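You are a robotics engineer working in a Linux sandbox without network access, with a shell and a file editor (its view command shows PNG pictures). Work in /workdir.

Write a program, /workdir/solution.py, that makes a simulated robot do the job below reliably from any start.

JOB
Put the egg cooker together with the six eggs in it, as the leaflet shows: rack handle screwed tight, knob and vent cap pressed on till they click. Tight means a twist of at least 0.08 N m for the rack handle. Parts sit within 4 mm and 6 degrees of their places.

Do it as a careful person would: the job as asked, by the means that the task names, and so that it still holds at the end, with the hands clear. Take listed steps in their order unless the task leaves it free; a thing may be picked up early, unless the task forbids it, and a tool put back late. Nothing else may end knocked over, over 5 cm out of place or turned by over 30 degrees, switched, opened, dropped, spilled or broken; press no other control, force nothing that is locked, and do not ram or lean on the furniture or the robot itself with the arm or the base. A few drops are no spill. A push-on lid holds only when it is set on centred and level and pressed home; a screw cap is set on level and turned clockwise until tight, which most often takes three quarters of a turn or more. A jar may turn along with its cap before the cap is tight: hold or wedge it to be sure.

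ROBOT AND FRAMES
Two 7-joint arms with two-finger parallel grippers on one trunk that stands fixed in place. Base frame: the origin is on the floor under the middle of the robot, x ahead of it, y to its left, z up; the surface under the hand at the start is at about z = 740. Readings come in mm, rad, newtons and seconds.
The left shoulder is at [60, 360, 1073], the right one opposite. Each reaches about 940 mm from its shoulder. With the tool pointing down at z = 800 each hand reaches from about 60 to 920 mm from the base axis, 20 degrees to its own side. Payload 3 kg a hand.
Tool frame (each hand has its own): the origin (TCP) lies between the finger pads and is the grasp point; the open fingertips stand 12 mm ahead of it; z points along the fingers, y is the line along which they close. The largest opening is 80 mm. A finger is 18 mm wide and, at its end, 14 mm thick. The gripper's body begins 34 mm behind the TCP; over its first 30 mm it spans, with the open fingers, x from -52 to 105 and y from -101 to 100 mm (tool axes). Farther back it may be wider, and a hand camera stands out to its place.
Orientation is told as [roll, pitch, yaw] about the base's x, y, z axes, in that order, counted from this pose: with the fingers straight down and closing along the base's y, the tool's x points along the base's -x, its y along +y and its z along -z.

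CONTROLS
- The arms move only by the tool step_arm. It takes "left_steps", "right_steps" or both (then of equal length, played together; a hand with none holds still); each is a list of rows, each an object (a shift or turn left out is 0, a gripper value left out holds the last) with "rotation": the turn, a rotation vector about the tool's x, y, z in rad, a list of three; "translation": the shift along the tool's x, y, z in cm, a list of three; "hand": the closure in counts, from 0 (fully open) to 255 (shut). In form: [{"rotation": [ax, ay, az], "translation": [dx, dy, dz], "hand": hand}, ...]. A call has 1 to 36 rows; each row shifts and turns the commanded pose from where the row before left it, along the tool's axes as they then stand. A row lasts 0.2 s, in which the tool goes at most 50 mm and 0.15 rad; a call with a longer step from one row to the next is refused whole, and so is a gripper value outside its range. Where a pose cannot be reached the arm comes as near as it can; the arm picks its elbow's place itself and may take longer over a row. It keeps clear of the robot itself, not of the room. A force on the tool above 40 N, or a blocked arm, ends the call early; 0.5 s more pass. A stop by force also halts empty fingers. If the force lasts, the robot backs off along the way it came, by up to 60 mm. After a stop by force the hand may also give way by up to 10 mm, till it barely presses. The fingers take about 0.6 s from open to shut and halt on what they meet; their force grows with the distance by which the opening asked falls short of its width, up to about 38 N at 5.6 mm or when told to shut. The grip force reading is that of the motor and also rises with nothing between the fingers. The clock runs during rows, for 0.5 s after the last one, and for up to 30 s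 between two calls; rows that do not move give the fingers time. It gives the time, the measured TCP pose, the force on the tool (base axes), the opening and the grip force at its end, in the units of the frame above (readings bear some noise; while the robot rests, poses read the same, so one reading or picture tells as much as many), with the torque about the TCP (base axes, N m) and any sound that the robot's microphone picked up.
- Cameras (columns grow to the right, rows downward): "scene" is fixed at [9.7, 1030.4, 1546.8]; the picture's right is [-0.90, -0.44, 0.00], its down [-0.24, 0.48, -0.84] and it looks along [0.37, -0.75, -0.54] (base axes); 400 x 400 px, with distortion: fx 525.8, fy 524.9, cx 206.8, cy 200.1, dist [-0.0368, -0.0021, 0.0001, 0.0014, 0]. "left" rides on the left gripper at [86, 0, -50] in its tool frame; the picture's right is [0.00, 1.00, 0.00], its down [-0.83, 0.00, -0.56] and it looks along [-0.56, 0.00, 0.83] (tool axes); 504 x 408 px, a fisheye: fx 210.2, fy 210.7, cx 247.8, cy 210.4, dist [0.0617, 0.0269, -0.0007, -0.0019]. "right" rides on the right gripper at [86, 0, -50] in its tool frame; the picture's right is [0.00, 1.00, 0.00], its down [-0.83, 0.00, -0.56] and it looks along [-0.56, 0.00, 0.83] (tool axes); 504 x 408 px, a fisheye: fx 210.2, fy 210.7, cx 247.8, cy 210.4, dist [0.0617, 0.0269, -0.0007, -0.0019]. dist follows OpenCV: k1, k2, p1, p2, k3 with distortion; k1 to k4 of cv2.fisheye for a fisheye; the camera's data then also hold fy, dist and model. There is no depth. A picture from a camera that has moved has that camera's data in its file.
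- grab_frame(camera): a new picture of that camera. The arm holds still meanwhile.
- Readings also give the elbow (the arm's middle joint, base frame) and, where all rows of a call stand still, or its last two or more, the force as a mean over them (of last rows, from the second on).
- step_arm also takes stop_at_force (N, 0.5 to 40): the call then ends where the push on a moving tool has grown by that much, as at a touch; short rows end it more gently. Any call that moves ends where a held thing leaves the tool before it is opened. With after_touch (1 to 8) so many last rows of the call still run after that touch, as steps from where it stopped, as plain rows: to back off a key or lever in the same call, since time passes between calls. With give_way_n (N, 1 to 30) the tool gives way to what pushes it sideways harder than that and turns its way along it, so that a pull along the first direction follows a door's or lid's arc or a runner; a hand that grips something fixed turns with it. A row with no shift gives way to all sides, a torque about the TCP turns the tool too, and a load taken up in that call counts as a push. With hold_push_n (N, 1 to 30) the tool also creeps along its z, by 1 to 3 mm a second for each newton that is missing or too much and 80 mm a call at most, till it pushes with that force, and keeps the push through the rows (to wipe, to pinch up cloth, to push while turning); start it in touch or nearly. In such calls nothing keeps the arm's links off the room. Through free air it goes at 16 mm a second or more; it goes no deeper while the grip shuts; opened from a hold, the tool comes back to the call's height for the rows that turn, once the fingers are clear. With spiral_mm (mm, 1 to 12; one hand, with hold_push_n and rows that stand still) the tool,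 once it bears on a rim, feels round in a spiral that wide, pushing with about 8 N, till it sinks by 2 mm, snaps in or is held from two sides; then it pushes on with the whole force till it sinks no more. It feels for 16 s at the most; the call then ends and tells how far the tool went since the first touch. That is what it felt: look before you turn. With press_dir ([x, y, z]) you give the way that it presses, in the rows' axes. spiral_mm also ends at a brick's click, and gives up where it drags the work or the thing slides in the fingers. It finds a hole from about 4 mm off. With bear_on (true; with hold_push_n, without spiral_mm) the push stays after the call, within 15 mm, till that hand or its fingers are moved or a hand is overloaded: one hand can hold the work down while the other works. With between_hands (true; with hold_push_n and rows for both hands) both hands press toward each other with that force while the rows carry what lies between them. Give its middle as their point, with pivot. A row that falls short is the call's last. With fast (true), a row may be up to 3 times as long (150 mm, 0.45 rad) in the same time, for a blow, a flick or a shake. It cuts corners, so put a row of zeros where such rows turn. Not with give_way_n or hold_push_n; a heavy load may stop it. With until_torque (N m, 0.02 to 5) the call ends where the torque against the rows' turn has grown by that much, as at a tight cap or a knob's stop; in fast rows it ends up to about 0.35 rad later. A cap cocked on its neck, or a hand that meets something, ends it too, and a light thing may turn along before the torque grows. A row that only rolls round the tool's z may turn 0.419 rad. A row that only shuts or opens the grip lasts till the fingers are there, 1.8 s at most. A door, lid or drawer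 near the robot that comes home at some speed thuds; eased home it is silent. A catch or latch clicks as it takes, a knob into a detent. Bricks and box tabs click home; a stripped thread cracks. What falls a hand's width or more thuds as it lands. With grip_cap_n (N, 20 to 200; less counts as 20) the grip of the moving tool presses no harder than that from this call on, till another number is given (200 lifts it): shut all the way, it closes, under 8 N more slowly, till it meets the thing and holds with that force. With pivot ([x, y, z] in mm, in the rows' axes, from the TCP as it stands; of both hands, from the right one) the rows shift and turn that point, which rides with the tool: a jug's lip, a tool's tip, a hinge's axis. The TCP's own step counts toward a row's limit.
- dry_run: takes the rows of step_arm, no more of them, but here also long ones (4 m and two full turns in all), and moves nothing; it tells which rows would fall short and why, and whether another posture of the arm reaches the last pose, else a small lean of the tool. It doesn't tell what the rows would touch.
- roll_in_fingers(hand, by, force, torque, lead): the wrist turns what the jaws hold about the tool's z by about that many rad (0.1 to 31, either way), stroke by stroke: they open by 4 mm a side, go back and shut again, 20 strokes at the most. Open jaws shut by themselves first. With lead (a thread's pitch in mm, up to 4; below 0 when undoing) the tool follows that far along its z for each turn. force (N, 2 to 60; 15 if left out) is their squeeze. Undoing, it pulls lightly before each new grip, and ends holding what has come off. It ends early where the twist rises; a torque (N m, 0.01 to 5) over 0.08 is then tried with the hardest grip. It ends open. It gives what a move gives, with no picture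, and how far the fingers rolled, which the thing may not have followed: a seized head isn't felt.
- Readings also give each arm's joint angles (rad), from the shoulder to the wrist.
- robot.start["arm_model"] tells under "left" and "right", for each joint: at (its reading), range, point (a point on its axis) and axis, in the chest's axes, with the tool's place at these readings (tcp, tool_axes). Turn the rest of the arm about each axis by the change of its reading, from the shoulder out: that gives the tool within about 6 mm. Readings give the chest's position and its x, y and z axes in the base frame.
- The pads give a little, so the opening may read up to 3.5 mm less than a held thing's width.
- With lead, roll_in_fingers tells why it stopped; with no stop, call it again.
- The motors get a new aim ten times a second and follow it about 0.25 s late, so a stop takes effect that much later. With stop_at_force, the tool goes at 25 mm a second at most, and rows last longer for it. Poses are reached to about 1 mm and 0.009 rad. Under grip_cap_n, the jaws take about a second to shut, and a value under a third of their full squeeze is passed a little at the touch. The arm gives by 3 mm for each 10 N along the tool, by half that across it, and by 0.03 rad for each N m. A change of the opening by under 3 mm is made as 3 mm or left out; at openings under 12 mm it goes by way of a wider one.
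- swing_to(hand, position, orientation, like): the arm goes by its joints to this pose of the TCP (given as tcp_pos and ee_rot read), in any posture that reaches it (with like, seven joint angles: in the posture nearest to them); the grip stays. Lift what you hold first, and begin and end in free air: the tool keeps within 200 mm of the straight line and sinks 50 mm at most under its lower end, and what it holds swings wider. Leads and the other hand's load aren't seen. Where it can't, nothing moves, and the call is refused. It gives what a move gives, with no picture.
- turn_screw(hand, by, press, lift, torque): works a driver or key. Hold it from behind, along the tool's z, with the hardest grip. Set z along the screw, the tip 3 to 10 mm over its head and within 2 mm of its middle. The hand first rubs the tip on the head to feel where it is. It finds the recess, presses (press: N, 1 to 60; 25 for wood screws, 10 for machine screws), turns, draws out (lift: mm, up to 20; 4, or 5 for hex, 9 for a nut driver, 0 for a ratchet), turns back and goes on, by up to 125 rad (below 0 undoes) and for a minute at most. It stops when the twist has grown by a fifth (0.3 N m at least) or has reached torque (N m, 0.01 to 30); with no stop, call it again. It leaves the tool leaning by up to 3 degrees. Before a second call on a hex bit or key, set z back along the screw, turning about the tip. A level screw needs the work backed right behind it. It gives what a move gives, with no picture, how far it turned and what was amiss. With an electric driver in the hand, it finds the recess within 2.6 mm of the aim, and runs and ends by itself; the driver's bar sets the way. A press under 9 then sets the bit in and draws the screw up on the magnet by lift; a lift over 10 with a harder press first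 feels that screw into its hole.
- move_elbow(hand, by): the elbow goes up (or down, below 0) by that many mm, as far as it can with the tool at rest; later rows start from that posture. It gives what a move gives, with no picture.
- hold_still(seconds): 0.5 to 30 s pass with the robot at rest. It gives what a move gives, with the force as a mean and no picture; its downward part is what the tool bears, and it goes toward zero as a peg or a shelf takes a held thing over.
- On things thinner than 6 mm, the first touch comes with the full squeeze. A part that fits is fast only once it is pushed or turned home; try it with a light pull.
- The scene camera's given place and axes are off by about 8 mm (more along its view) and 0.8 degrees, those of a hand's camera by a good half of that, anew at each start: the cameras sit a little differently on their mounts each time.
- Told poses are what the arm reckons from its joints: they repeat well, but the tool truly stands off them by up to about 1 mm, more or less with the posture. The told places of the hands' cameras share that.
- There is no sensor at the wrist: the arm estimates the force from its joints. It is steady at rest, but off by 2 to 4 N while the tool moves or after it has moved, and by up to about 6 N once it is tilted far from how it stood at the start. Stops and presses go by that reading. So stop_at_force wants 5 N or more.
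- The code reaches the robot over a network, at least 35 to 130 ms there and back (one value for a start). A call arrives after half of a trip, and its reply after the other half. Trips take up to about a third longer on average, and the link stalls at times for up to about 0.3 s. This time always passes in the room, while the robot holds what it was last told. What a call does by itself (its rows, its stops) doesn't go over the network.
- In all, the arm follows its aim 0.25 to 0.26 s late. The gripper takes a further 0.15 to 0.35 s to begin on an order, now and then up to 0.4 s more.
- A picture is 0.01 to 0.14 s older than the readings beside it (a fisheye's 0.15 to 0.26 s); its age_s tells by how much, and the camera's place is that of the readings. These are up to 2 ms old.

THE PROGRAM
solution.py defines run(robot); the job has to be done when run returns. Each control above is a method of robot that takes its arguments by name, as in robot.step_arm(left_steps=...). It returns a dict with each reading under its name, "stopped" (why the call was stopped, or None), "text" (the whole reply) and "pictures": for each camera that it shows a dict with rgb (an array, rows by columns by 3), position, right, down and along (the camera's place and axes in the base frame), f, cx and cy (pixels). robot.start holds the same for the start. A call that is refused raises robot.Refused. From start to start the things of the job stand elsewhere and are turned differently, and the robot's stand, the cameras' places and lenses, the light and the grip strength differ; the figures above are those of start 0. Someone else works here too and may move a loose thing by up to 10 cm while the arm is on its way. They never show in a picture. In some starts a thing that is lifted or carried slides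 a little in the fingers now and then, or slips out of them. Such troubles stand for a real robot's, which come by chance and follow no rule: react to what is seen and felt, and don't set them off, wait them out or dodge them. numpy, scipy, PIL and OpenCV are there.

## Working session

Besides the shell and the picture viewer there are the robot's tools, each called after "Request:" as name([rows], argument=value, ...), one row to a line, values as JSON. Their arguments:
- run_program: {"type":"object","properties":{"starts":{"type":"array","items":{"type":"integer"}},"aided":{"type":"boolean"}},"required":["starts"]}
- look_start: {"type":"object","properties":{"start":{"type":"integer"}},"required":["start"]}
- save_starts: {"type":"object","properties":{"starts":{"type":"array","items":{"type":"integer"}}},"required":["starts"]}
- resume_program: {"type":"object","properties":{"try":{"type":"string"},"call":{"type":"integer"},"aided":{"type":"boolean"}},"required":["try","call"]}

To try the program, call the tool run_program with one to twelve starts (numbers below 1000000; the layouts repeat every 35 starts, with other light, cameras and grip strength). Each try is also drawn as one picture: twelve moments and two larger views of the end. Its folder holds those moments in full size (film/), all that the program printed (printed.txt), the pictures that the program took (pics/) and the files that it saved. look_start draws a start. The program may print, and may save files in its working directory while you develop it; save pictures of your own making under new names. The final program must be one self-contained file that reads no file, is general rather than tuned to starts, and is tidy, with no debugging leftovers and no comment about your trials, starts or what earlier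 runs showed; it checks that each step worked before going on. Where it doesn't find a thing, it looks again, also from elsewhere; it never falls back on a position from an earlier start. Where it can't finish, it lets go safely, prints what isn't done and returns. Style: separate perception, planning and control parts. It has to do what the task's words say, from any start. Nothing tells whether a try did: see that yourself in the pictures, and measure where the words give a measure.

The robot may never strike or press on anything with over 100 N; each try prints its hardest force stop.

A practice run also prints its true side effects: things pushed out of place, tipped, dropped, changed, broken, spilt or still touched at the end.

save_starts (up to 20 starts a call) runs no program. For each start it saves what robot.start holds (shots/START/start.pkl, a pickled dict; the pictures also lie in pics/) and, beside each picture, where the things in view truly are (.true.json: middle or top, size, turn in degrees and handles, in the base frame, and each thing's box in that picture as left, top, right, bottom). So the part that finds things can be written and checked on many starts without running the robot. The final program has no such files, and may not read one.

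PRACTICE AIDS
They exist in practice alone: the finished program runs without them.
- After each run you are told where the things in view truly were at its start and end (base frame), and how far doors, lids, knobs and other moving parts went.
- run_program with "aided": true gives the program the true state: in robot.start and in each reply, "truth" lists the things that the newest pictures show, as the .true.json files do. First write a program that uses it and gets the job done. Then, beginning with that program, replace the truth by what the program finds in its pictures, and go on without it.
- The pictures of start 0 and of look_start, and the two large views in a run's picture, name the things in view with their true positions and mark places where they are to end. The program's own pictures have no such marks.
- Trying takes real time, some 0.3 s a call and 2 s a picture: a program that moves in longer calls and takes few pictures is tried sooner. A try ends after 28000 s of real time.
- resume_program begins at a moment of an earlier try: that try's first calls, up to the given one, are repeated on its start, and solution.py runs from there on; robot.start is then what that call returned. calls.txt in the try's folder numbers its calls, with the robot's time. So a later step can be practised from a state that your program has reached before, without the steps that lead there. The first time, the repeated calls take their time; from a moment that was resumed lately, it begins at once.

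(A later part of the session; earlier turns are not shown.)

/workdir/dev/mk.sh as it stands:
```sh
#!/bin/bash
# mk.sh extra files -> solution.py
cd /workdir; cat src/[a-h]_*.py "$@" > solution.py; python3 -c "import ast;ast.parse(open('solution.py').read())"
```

```bash
cd /workdir; cat src/h_job.py | sed -n 290,530p
```

```text
        """Holds the part just over the place, looks, and tells the hand's pose that sets it down there."""
        arm, load, part = self.arm, self.load, self.load.part
        entry = seat.entry if seat else 0
        for _ in range(2):
            view = self.carry(place.hand.raised(entry + 18).shifted(self.past_handle(place.hand)))
            if seat and self.locate_carrier(view, seat, 5) is False:
                self.misgive(seat.goal.p, f"the {seat.on.shape.name} isn't where it was")
            goal = seat.goal if seat else place.part_pose
            planned = part.shape.alike_near(goal, place.part_pose) @ place.grasp
            hand = part.shape.alike_near(goal, part.pose) @ load.in_hand.inverse()
            if np.linalg.norm(hand.p - planned.p) < max(4, place.clearance - 2) and hand.angle_to(planned) < 0.1:
                break
            planner = Planner(part, self.scene.others(part), self.scene.clutter)
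            _, place = planner.best(arm.kinematics, planner.places(load.in_hand.inverse(), load.grip, goal), hand)
            log('  replanned', place and place.clearance)  #DEV
            if place is None:
                raise Trouble(f"the {part.shape.name} can't be set down as it lies in the fingers")
            hand = place.hand
        self.check_hold(arm.move(hand.raised(entry + 6), 10))
        return hand

    def open_and_rise(self, opening):
        self.arm.set_opening(min(opening, 80))
        self.arm.move(self.arm.pose.raised(20), 5)
        self.arm.move(self.arm.pose.raised(25))

    def let_go(self):
        """Opens the fingers, rises and gives a picture from there."""
        load, self.load = self.load, None
        load.part.pose = self.arm.pose @ load.in_hand
        self.open_and_rise(load.grip.loose)
        return self.arm.look()

    def set_aside(self, place):
        """Sets the held part down out of the cooker."""
        part = self.load.part
        self.arm.touch_down(self.aim(place))
        self.check_hold()
        view = self.let_go()
        part.pose = part.shape.settled(part.pose, min(part.floor, Part(part.shape, place.part_pose).floor))
        if part.shape is EGG or self.scene.locate([view], part, sliding(part.shape, 3, 0.3)) is False:
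            score, found = self.examine(part)
            if score < 0.8 * part.shape.plain:
                self.forget(part)
                raise Trouble(f"the {part.shape.name} didn't stay where it was set down")
            part.pose = found.pose

    def thread(self, seat, place):
        """Brings the held handle onto its stud; it isn't lifted again, as it may have caught in the thread."""
        arm = self.arm
        hand = self.aim(place, seat)
        first = arm.touch_down(hand)
        for spiral in (4, 7):
            if arm.height_over(hand) > max(first - 3.5, seat.entry / 2):
                arm.press(8, spiral)
        log('  threaded', round(first, 1), (arm.pose.p - hand.p).round(1))  #DEV
        self.check_hold()
        return False

    def insert(self, seat, place):
        """Brings the held part into its seat; tells whether it clicked."""
        arm = self.arm
        for attempt in range(3):
            hand = self.aim(place, seat)
            height, clicked = arm.touch_down(hand), False
            log('  touch', round(height, 1))  #DEV
            if seat.press or attempt and height > seat.entry / 2:
                clicked = arm.press(seat.press or 8, spiral=3 + attempt)
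                log('  pressed', clicked, (arm.pose.p - hand.p).round(1))  #DEV
            self.check_hold()
            if clicked or arm.height_over(hand) < seat.entry / 2:
                return clicked or seat.press > 0 and arm.press(30)
            self.lift()
        raise Trouble(f"the {seat.shape.name} doesn't go into its seat")

    def fill(self, seat, place):
        part = self.load.part
        clicked = (self.thread if seat.shape is HANDLE else self.insert)(seat, place)
        view = self.let_go()
        seen = self.scene.locate([view], part, doubt(1.5, 0.04), 0)
        log('SEATED', seat.shape.name, seen, seat.goal.to_local(part.middle).round(1) - part.shape.middle, round(np.degrees((seat.goal.inverse() @ part.pose).tilt), 1), 'q3', self.arm.joints[2])  #DEV
        seat.part, part.on = part, seat.on.part
        if seat.shape is EGG and seen and self.leans(seat, view):
            seat.part = part.on = None
            return
        if not clicked and not (seen and seat.holds(part)):
            self.inspect([seat], self.arm)
        seat.done = clicked or not seat.fastens

    def leans(self, seat, view):
        """Measures an egg in its hole from two sides; tells whether it leans so that it is best set in anew."""
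        arm, egg, rack = self.arm, seat.part, seat.on.part
        terrain = Terrain(self.scene.parts)
        sides = (view.hand.turned(about_z(angle), egg.middle) for angle in (-1.5, 1.5))
        sides = (pose.raised(max(0, terrain.lack(pose.to_world(hand_skin(80)), 9))) for pose in sides)
        sides = [pose for pose in sides if arm.kinematics.reach(pose) is not None]
        views = [view]
        if sides:
            self.travel(max(sides, key=lambda pose: np.linalg.norm(pose.to_world(CAMERA) - rack.middle)), 80)
            views.append(arm.look())
        lean = np.zeros(3)
        for view in views:
            self.locate_carrier(view, seat, 0)
            lean += self.scene.lean_across(view, egg, seat.goal)
        log('LEAN', round(np.degrees(np.linalg.norm(lean)), 1))  #DEV
        if np.linalg.norm(lean) < MOST_LEAN or self.straightened.count(egg) >= 3:
            return False
        self.straightened.append(egg)
        egg.pose = seat.goal.turned(turn(lean), seat.goal.to_world(EGG.middle - UP * EGG_ROCKS))
        planner = Planner(egg, self.scene.others(egg), None)
        return planner.transfer(dict.fromkeys(self.arms, 0), seat.goal) is not None

    # -- making fast

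    def over_axis(self, part, height):
        """The hand's pose with the fingers straight down on the part's axis, and the wrist in mid range."""
        return Pose(part.pose.to_world(UP * height), hand_turn(self.arm.kinematics.middle_yaw(part.pose.p)))

    def push_home(self, seat):
        """Presses a part that hasn't clicked yet from above, with shut fingers."""
        arm, part = self.arm, seat.part
        hand = self.over_axis(part, part.shape.height + 12)
        self.travel(hand.raised(10), 1)
        arm.touch_down(hand)
        clicked = arm.press(30)
        sunk = arm.height_over(self.over_axis(Part(seat.shape, seat.goal), part.shape.height + 12)) < 1.5
        arm.move(arm.pose.raised(30))
        if not clicked and not sunk:
            raise Trouble(f"the {part.shape.name} doesn't click home")

    def screw(self, seat):
        """Turns the handle till it is tight; one that binds at once is eased and turned on anew."""
        arm, part = self.arm, seat.part
        self.scene.move(part, Pose([*part.pose.p[:2], seat.goal.p[2] + 3]))
        self.reach_for(part, Stop(self.over_axis(part, 37), part.pose, GRIPS[HANDLE], 6))
        rolled, tight = arm.roll(50, TIGHT)
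        log('  roll', rolled, tight, arm.pose.p, arm.reply.get('heard'))  #DEV
        if tight and rolled < 8:
            arm.roll(-rolled - 2, 2 * TIGHT)
            rolled, tight = arm.roll(50, TIGHT)
        self.open_and_rise(GRIPS[HANDLE].wide)
        if not tight:
            self.forget(part)
            raise Trouble("the rack handle doesn't get tight")
        views = [arm.look()]
        self.scene.follow_cooker(views)
        if not self.sits_right(views, seat):
            self.misgive(seat.goal.p, "the rack handle doesn't look screwed home")

    # -- the order of work

    def step(self):
        """Does the next thing that is to be done."""
        for seat in self.seats:
            if seat.part and not seat.done:
                (self.screw if seat.shape is HANDLE else self.push_home)(seat)
                seat.done = True
                return
        move = self.strategy.next_move({arm: (arm is self.arm) - 5.0 * arm.shortfalls for arm in self.arms})
        if move is None:
            place = self.seats[0].part.middle
            for part in self.scene.loose():
                if part.strayed:
                    self.forget(part)
                    place = part.middle
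            raise DeadEnd(f"there is no way to go on with the {self.undone()[0]}", place)
        log('plan', move.part.shape.name, 'seat' if move.seat else 'SHIFT', move.arm.side, round(move.merit, 1), [(s.clearance, s.hand.p.round(), round(np.degrees(np.arccos(np.clip(-s.hand.axis[2],-1,1)))), round(np.degrees(move.arm.kinematics.split(s.hand)[1]))) for s in (move.pick, move.place)])  #DEV
        if move.seat and move.seat.shape.decks:
            self.inspect_loose(move.arm)
        self.use(move.arm)
        if move.pick.grip is None:
            self.draw_out(move)
        self.take(move.part, move.pick)
        if move.seat:
            self.fill(move.seat, move.place)
        else:
            self.set_aside(move.place)
        for arm in self.arms:
            arm.shortfalls = 0

    def undone(self):
        return [seat.shape.name for seat in self.seats if not seat.done]

    def put_back(self):
        """Frees the hand: what it still holds goes back to where it came from, or failing that straight down."""
        arm, load = self.arm, self.load
        if not load:
            return
        self.check_hold(in_doubt=True)
        origin, load.origin = load.origin, None
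        if origin:
            self.set_aside(Stop(origin @ load.in_hand.inverse(), origin, load.grip, 0))
        else:
            arm.feel_to(arm.pose.raised(TABLE - arm.pose.p[2]), 2, 5)
            self.let_go()
            self.forget(load.part)

    def work(self):
        """Goes through the steps; after a trouble it frees the hand, looks again and goes on."""
        self.survey()
        fewest, setbacks = len(self.seats), []  # the kinds of the troubles since the work last got further
        unsure = self.seats[0].part.middle if self.scene.missing() else None
        while True:
            try:
                if unsure is not None:
                    self.put_back()
                    self.look_again(unsure, everywhere=len(setbacks) % 4 == 0)
                    unsure = None
                while self.undone():
                    self.step()
                self.inspect_loose()
                return
            except Trouble as trouble:
                log('TROUBLE', trouble)  #DEV
                if len(self.undone()) < fewest:
                    fewest, setbacks = len(self.undone()), []
                setbacks.append(type(trouble))
                if len(setbacks) > 16 or setbacks.count(DeadEnd) > 5:
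                    raise
                if unsure is None and not (isinstance(trouble, Shift) and setbacks.count(Shift) % 2):
                    unsure = self.arm.pose.p if trouble.place is None else trouble.place
                if not isinstance(trouble, Shift):
                    self.strategy.shifted.clear()

    def withdraw(self):
        """Sets down what is still held and takes both hands out of the way."""
        for action in (self.put_back, self.put_back, lambda: self.use(None)):
            try:
                action()
            except Trouble as trouble:
                print(f"While withdrawing: {trouble}.")


def run(robot):
    job = Job(robot)
    try:
        job.work()
    except Trouble as trouble:
        print(f"Stopped: {trouble}. Not in place: {', '.join(dict.fromkeys(job.undone()))}.")
    job.withdraw()
```

```bash
cd /workdir; cat dev/dbg.py; sleep 100; cat /tmp/t3a.txt
```

```text
import pickle as _pk, time as _tm
class Spy:
    """Logs each call and keeps each picture."""
    def __init__(s,robot):
        s._r=robot; s.start=robot.start; s.Refused=robot.Refused; s.f=open('log.txt','w'); s.n=0; s.shots=[]; s.last=dict(robot.start); s.tag=''
    def log(s,*a): print(*a,file=s.f,flush=True)
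    def __getattr__(s,name):
        def f(**k):
            s.n+=1
            try: r=getattr(s._r,name)(**k)
            except Exception as e:
                s.log('#%d'%s.n,name,'EXC',e); raise
            if name=='grab_frame':
                c=k['camera']; p=dict(r['pictures'][c]); p.update(cam=c,tag=s.tag,call=s.n,truth=r.get('truth'),t=s.last['time_s'])
                if c!='scene': p.update(tcp=s.last[c+'_tcp_pos'],ee=s.last[c+'_ee_rot'],width=s.last[c+'_width'],joints=s.last[c+'_joint angles'])
                s.shots.append(p); s.log('#%d'%s.n,'shot',len(s.shots)-1,c,s.tag)
            elif name=='dry_run': s.log('#%d'%s.n,'dry',r['text'])
            else:
                s.last=r; h=k.get('hand') or ('left' if 'left_steps' in k else 'right' if 'right_steps' in k else getattr(s,'h','left')); s.h=h
                o={a:b for a,b in k.items() if not a.endswith('_steps') and a!='hand'}
                ex=[(a,b) for a,b in r.items() if a not in ('text','truth','pictures','stopped','time_s','arm_model') and not a.startswith(('left_','right_','chest')) and 'joints allow' not in a and not a.startswith('stopped in')]
                s.log('#%d'%s.n,name[:4],h[0],len(k.get(h+'_steps',[])),o or '','t%.1f'%r['time_s'],r[h+'_tcp_pos'],[round(float(np.degrees(a)),1) for a in r[h+'_ee_rot']],'F',r[h+'_ft_force'],'w',r[h+'_width'],'g',r[h+'_gripper_force'],(r['stopped'] or '').replace('; the commanded pose now lies on the row\'s line, as far along as the tool got','').replace('the force on the tool changed by as much as was asked','touch'),ex or '')
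            return r
        return f
    def save(s): _pk.dump(s.shots,open('shots.pkl','wb'))

_SPY=None; _LOCS=[]
_vi=View.__init__
def _vinit(s,*a):
    _vi(s,*a); s.idx=len(_SPY.shots)-1
View.__init__=_vinit
_loc=Scene.locate
def _locate(s,views,part,*a,**k):
    _LOCS.append(dict(views=[(v.idx,v.mount.error.copy(),v.mount.table_tint.copy()) for v in views],parts=[(p.shape.name,p.pose.p,p.pose.R) for p in s.parts],i=s.parts.index(part),a=a,k=k))
    return _loc(s,views,part,*a,**k)
Scene.locate=_locate
_EXAM=[]
def log(*a):
    if a[0]=='EXAMINED':
        vs,g,o=a[-1]; a=a[:-1]
        _EXAM.append(dict(views=[(v.idx,v.mount.error.copy(),v.mount.table_tint.copy()) for v in vs],parts=[(p.shape.name,p.pose.p,p.pose.R) for p in [g]+o],i=0,out=a))
    if _SPY: _SPY.log('>',*a)
_run=run
def run(robot):
    global _SPY
    np.set_printoptions(precision=2,suppress=True,linewidth=200,legacy='1.25')
    _SPY=Spy(robot)
    try: _run(_SPY)
    except Exception:
        import traceback; _SPY.log(traceback.format_exc()); print(traceback.format_exc()[-300:])
    finally: _SPY.save(); _pk.dump(_LOCS,open('locs.pkl','wb')); _pk.dump(_EXAM,open('exam.pkl','wb'))
18 31s max 10s egg l c6.0/18.0 l0/0 [ 530. -173.]->[430. 240. 768.];
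3 25s max 9s handleE l c9.0/18.0 l1/1 [ 503. -148.]->[430. 180. 752.];
7 31s max 14s ng cup r c12.0/4.5 l0/0 [716.  59.]->[ 565. -120.  756.];
```

```bash
cd /workdir; cat src/g_ctl.py; cat src/d_see4.py
```

```text
# =============================================================================
# Control
# =============================================================================

class Trouble(Exception):
    """A step went otherwise than planned; the job looks again and tries anew."""

    def __init__(self, message, place=None):
        super().__init__(message)
        self.place = place  # where to look, if not at the hand


class Shift(Trouble):
    """A part was seen a little off its known place; it is enough to plan anew."""


class DeadEnd(Trouble):
    """The part whose turn it is can't be found or can't be got at."""


class Arm:
    """Moves one arm and keeps its newest readings."""

    FULL_OPENING = 80.2

    def __init__(self, robot, side):
        self.robot, self.side = robot, side
        self.kinematics = Kinematics(side, robot.start)
        self.mount = Mount()
        self.reply = robot.start
        self.shortfalls = 0  # how often it has failed to get somewhere since a part was last moved
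        self.rest = Pose([400, 520 * self.kinematics.sign, TABLE + 340], FINGERS_DOWN)

    def _reading(self, name):
        return self.reply[f"{self.side}_{name}"]

    @property
    def pose(self):
        return Pose(self._reading("tcp_pos"),
                    Rotation.from_euler("xyz", self._reading("ee_rot")).as_matrix() @ FINGERS_DOWN)

    @property
    def opening(self):
        return self._reading("width")

    @property
    def joints(self):
        return np.array(self._reading("joint angles"))

    def call(self, control, **arguments):
        try:
            self.reply = getattr(self.robot, control)(**arguments)
        except self.robot.Refused as refusal:
            raise Trouble(f"the {self.side} arm refused a move: {refusal}") from refusal
        return self.reply

    def play(self, rows, **options):
        """Runs rows of step_arm; tells why they were stopped, or None."""
        for first in range(0, len(rows), 36):
            stopped = self.call("step_arm", **{f"{self.side}_steps": rows[first:first + 36]}, **options)["stopped"]
            if stopped:
                return stopped
        return None

    def rows(self, start, end, stride, arc=False):
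        """Rows that lead from one pose to another, with at most stride mm in each."""
        count = self.kinematics.steps_between(start, end, stride, arc)
        poses = [start] + self.kinematics.between(start, end, np.arange(1, count + 1) / count, arc)
        steps = [a.inverse() @ b for a, b in zip(poses, poses[1:])]
        return [{"translation": (step.p / 10).tolist(), "rotation": turn_vector(step.R).tolist()} for step in steps]

    def miss(self, pose):
        return np.linalg.norm(self.pose.p - pose.p)

    def height_over(self, pose):
        return self.pose.p[2] - pose.p[2]

    def counts(self, opening):
        return int(np.clip(round(255 * (1 - opening / self.FULL_OPENING)), 0, 255))

    def move(self, pose, stride=20, **options):
        """Goes straight to the pose and comes to rest; tells why it was stopped, or None."""
        return self.play(self.rows(self.pose, pose, stride) + [{}], **options)

    def hop(self, way, end, stride, opening=None):
        """Goes up, along the way and down to the end; the fingers go to the opening as the way begins."""
        rise = self.rows(self.pose, way[0], 25) + [{}] if self.miss(way[0]) > 1 else []
        across = [row for leg in zip(way, way[1:]) for row in self.rows(*leg, stride, arc=True)]
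        if opening is not None:
            across[0]["hand"] = self.counts(opening)
        fall = [{}] + self.rows(way[-1], end, 25) if way[-1].p[2] - end.p[2] > 1 else []
        stopped = self.play(rise + across + fall + [{}])
        if not stopped and 2 < self.miss(end) < 15:
            stopped = self.move(end)
        if stopped:
            raise Trouble(stopped)
        if self.miss(end) > 5:
            self.shortfalls += 1
            raise Trouble(f"the {self.side} arm fell short")

    def feel_to(self, pose, stride, force):
        """Goes to the pose unless something is in the way; tells whether it got there."""
        for _ in range(3):
            before = self.pose
            if not self.move(pose, stride, stop_at_force=force):
                self.shortfalls += self.miss(pose) > 3
                return self.miss(pose) <= 3
            if self.miss(before) < 2:
                break
        return False

    def touch_down(self, pose):
        """Goes down slowly till it meets something, which it expects at the pose; tells how high over that it is."""
        for _ in range(2):
            self.move(pose.raised(-5), 1.5, stop_at_force=5)
            if self.height_over(pose) < 2:
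                break
        return self.height_over(pose)

    def press(self, force, spiral=None):
        """Pushes straight down, feeling round for a hole first if a spiral is given; tells whether it clicked."""
        options = {"spiral_mm": spiral} if spiral else {}
        self.play([{}] * 6, hold_push_n=force, press_dir=(self.pose.R.T @ -UP).tolist(), **options)
        return any(sound in str(self.reply.get("heard")) for sound in ("snap", "click"))

    def roll(self, angle, torque):
        """Screws what is between the fingers; tells how far they rolled and whether the torque was reached."""
        rolled = 0
        while rolled < abs(angle) - 1:
            reply = self.call("roll_in_fingers", hand=self.side, by=math.copysign(min(abs(angle) - rolled, 30), angle),
                              force=15, torque=torque, lead=math.copysign(1.0, angle))
            rolled += abs(reply["fingers rolled"])
            if reply["stopped"] or abs(reply["fingers rolled"]) < 1:
                break
        return rolled, "torque" in str(self.reply["stopped"])

    @property
    def twisted(self):
        """Whether the elbow has drifted far from where the planning takes it to be."""
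        return abs(self.joints[2]) > 1.0

    def swing_to_rest(self):
        """Swings the arm by its joints, from free air, to its place of rest with the elbow up."""
        self.call("swing_to", hand=self.side, position=self.rest.p.tolist(), orientation=[0, 0, 0],
                  like=self.kinematics.solve(self.rest).tolist())

    def set_opening(self, opening, **options):
        self.play([{"hand": self.counts(opening)}], **options)

    def look(self):
        picture = self.robot.grab_frame(camera=self.side)["pictures"][self.side]
        return View(picture, self.pose, self.opening, self.mount)


COUNTS = {RACK: 1, BASE: 1, TIER: 1, LID: 1, CUP: 4, BEAKER: 1, HANDLE: 1, KNOB: 1, CAP: 1, EGG: 6}
WORK_AREA = (180, -600), (1000, 560)
SURE, LIKELY = 0.42, 0.25  # support from which a find is believed: at once, and after a closer look


class Scene:
    """What is known to be on the table."""

    def __init__(self):
        self.parts = []
        self.table = self.clutter = None

    def of(self, shape):
        return [part for part in self.parts if part.shape is shape]

    def loose(self):
        """The parts that still lie about."""
        return [part for part in self.parts if part.shape in COUNTS and part.shape is not BASE and not part.on]

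    def others(self, *parts):
        return [other for other in self.parts if other not in parts]

    def lacks(self, shape):
        return COUNTS[shape] - len(self.of(shape))

    def missing(self):
        return [shape for shape in COUNTS if self.lacks(shape) > 0]

    def move(self, part, pose):
        """Notes a part's new pose; what it carries goes along."""
        for rider in self.parts:
            if rider.on is part:
                self.move(rider, pose @ part.pose.inverse() @ rider.pose)
        part.pose = pose

    def calibrate(self, views):
        """Learns the cameras' colours and mounts from the large parts, wherever they stand."""
        for mount in {id(view.mount): view.mount for view in views}.values():
            learn_table_tint([view for view in views if view.mount is mount])
        top, parts = TopView(views, *WORK_AREA, 5), []
        for shape in (RACK, BASE, TIER, LID, CUP):
            parts += [Part(shape, pose) for pose in top.places(shape, 0, COUNTS[shape], parts)]
        fit(views, parts, [on_table(part.shape, 8) for part in parts], spans=(10, 8, 6, 4, 3, 2), calibrate=True)
        self.parts = [part for part in parts if (support(views, part, parts) or 0) > 0.3]

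    def refine(self, views):
        """Fits all parts and the cameras' mounts together; the pads tie each camera to its fingers."""
        fit(views + [view.of_hand() for view in views], self.parts + [Part(PADS, Pose())],
            [on_table(part.shape, 2) for part in self.parts] + [doubt(0, 0)], spans=(4, 3, 2, 2), calibrate=True)
        for egg in self.of(EGG):
            egg.pose = egg.pose.raised(max(0, TABLE - egg.floor))

    def add_leaflet(self, views):
        """The leaflet stands behind the parts, and is in the way of the hands there."""
        nearest = np.median([part.middle[0] for part in self.parts]) + 50
        top = TopView(views, (nearest, WORK_AREA[0][1]), (1250, WORK_AREA[1][1]), 5)
        finds = best_finds(search(top, LEAFLET, self.parts), self.parts)
        log('leaflet', [(round(s, 2), p.middle.round()) for s, p in finds[:2]])  #DEV
        self.parts += [part for _, part in finds[:1]]

    def complete(self, views, needed):
        """Adds missing parts that rest on the table with the needed support; returns places for a closer look."""
        top, hints = TopView(views, *WORK_AREA, 2.5), []
        for shape in self.missing():
            wanted = self.lacks(shape)
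            for score, part in best_finds(search(top, shape, self.parts, wanted), self.parts)[:wanted]:
                log('find', shape.name, round(score, 2), part.middle.round(1), round(part.pose.tilt, 2))  #DEV
                if score > needed:
                    self.parts.append(part)
                elif score > 0.1:
                    hints.append(part.middle)
        return hints

    def guesses(self, views, shape, place):
        """Where a shape that was lost near a place may lie, on the table or on a large part; the likeliest first."""
        finds = search(TopView(views, *WORK_AREA, 2.5), shape, self.parts, self.lacks(shape), fallen=True)
        for carrier in self.parts:
            if carrier.shape.decks and any(unit(view.camera.p - carrier.middle)[2] > 0.65 for view in views):
                top = TopView(views, carrier.pose.p[:2] - 170, carrier.pose.p[:2] + 170, 2.5)
                for deck in carrier.shape.decks:
                    floor = carrier.pose.p[2] + deck - TABLE
                    finds += [(score, part) for score, part in search(top, shape, self.parts, -1, floor, fallen=True)
                              if carrier.distance(np.array([[*part.middle[:2], carrier.pose.p[2] + 8]]))[0] < 0]
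        finds = [(score * (1 + math.exp(-np.linalg.norm((part.middle - place)[:2]) / 100)), part)
                 for score, part in finds if score > 0.08]
        log('guesses', shape.name, [(round(s, 2), p.middle.round(), round(np.degrees(p.pose.tilt))) for s, p in best_finds(finds, self.parts)[:4]])  #DEV
        return [part for _, part in best_finds(finds, self.parts)]

    def _match(self, views, part, guess, doubts, reach, axes=np.eye(3)[:2]):
        """The support for the part's best pose near a guess in close pictures, and that pose."""
        found, others = Part(part.shape, guess), self.others(part)
        if reach:
            snap(views, found, others, reach, axes)
        fit(views, [found], [doubts], others, (4, 3, 2))
        return support(views, found, others, shaded=True) or 0, found.pose

    def locate(self, views, part, doubts, reach=10):
        """Corrects a part's pose from close pictures; tells whether they show it there, or None if it is hidden."""
        score, pose = self._match(views, part, part.pose, doubts, reach)
        log('  locate', part.shape.name, round(score, 2), (pose.to_world(part.shape.middle) - part.middle).round(1), np.degrees(turn_vector(pose.R @ part.pose.R.T)).round(1))  #DEV
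        if score < (0.28 if part.shape.reach > 35 else 0.42):
            return False if exposure(views, part, self.others(part)) > 0.3 else None
        self.move(part, pose)
        return True

    def lies_otherwise(self, views, part):
        """Whether pictures that leave a doubt about the part's pose show it plainly at a different tilt."""
        score = support(views, part, self.others(part), shaded=True) or 0
        if score > part.shape.plain:
            return False
        better, found = identify(views, part, self.others(part))
        log('  OTHERWISE', part.shape.name, round(score, 2), round(better, 2), round(np.degrees(found.pose.tilt)))  #DEV
        return better > max(part.shape.plain, score + 0.1) and abs(found.pose.tilt - part.pose.tilt) > 0.2

    def locate_held(self, view, part):
        """Corrects the pose of a part in the fingers.

        The more it would have slid, the clearer that has to show; most of all along the line of sight.
        """
        axes, sight, finds = view.hand.R, unit(part.middle - view.camera.p), [(0.3, part.pose)]
        slides = [(0, 1.3, 0.012, 0, 0), (8, 3, 0.012, 0, 0.1), (12, 4, (0.05, 0.2, 0.05), 0, 0.16)]
        slides += [(14, 4, 0.15, roll, 0.16) for roll in (-0.3, 0.3) if part.shape is EGG]
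        for reach, shift, angle, roll, handicap in slides:
            start = part.pose.turned(turn(roll * axes[:, 0]), part.middle)
            score, pose = self._match([view], part, start, doubt((shift, 1, shift), angle, axes), reach, axes.T[::2])
            depth = abs((pose.to_world(part.shape.middle) - part.middle) @ sight)
            finds.append((score - handicap - 0.025 * max(0, depth - 2), pose))
        was = Part(part.shape, part.pose)  #DEV
        part.pose = max(finds, key=lambda find: find[0])[1]
        log('  held', part.shape.name, np.round([f[0] for f in finds[1:]], 2), ((part.middle - was.middle) @ axes).round(1), (np.degrees(turn_vector(part.pose.R @ was.pose.R.T)) @ axes).round(1))  #DEV

    def lean_across(self, view, egg, goal):
        """What a picture can tell of an egg's lean in its hole: its turn about the level line of sight."""
        toward = unit((view.camera.p - egg.middle) * (1, 1, 0))
        pivot = goal.to_world(EGG.middle - UP * EGG_ROCKS)
        starts = (goal.turned(turn(toward * lean), pivot) for lean in (0, -0.17, 0.17))
        finds = (self._match([view], egg, start, rocking(EGG_ROCKS, 0.15, 0.5), 0) for start in starts)
        score, pose = max(finds, key=lambda find: find[0])
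        log('  lean', round(score, 2), round(np.degrees(turn_vector(swing_between(UP, pose.axis)) @ toward), 1))  #DEV
        return (score > SURE) * turn_vector(swing_between(UP, pose.axis)) @ toward * toward

    def review(self, views):
        """Forgets loose parts that new pictures no longer show at their places."""
        self.follow_cooker(views)
        for part in self.loose():
            above = [view for view in views
                     if unit(view.camera.p - part.middle)[2] > 0.8 and view.sees(part.middle[None])[0]]
            if above and self.locate(above, part, sliding(part.shape, 2), 6) is False:
                self.parts.remove(part)

    def stack(self):
        """The cooker's large parts as far as it is built, from the base up."""
        return sorted((part for part in self.parts if part.shape.decks and (part.on or part.shape is BASE)),
                      key=lambda part: part.pose.p[2])

    def follow_cooker(self, views):
        """Measures the cooker anew, and searches for it by its uppermost large part if it has been shifted."""
        base, top = self.stack()[0], self.stack()[-1]
        if self.locate(views, top, sliding(top.shape, 3)) is False:
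            area = TopView(views, top.pose.p[:2] - 260, top.pose.p[:2] + 260, 5)
            finds = search(area, top.shape, self.loose(), floor=top.pose.p[2] - TABLE)
            for score, find in best_finds(finds, self.loose())[:1]:
                if score > SURE:
                    self.move(base, top.shape.alike_near(find.pose, top.pose) @ top.pose.inverse() @ base.pose)
        if top.shape is RACK:
            self.locate(views, base, sliding(BASE, 3), 6)
            self.locate(views, top, sliding(RACK, 3), 6)
```

```bash
cd /workdir; dev/mk.sh dev/dbg.py
```

```text
(no output)
```

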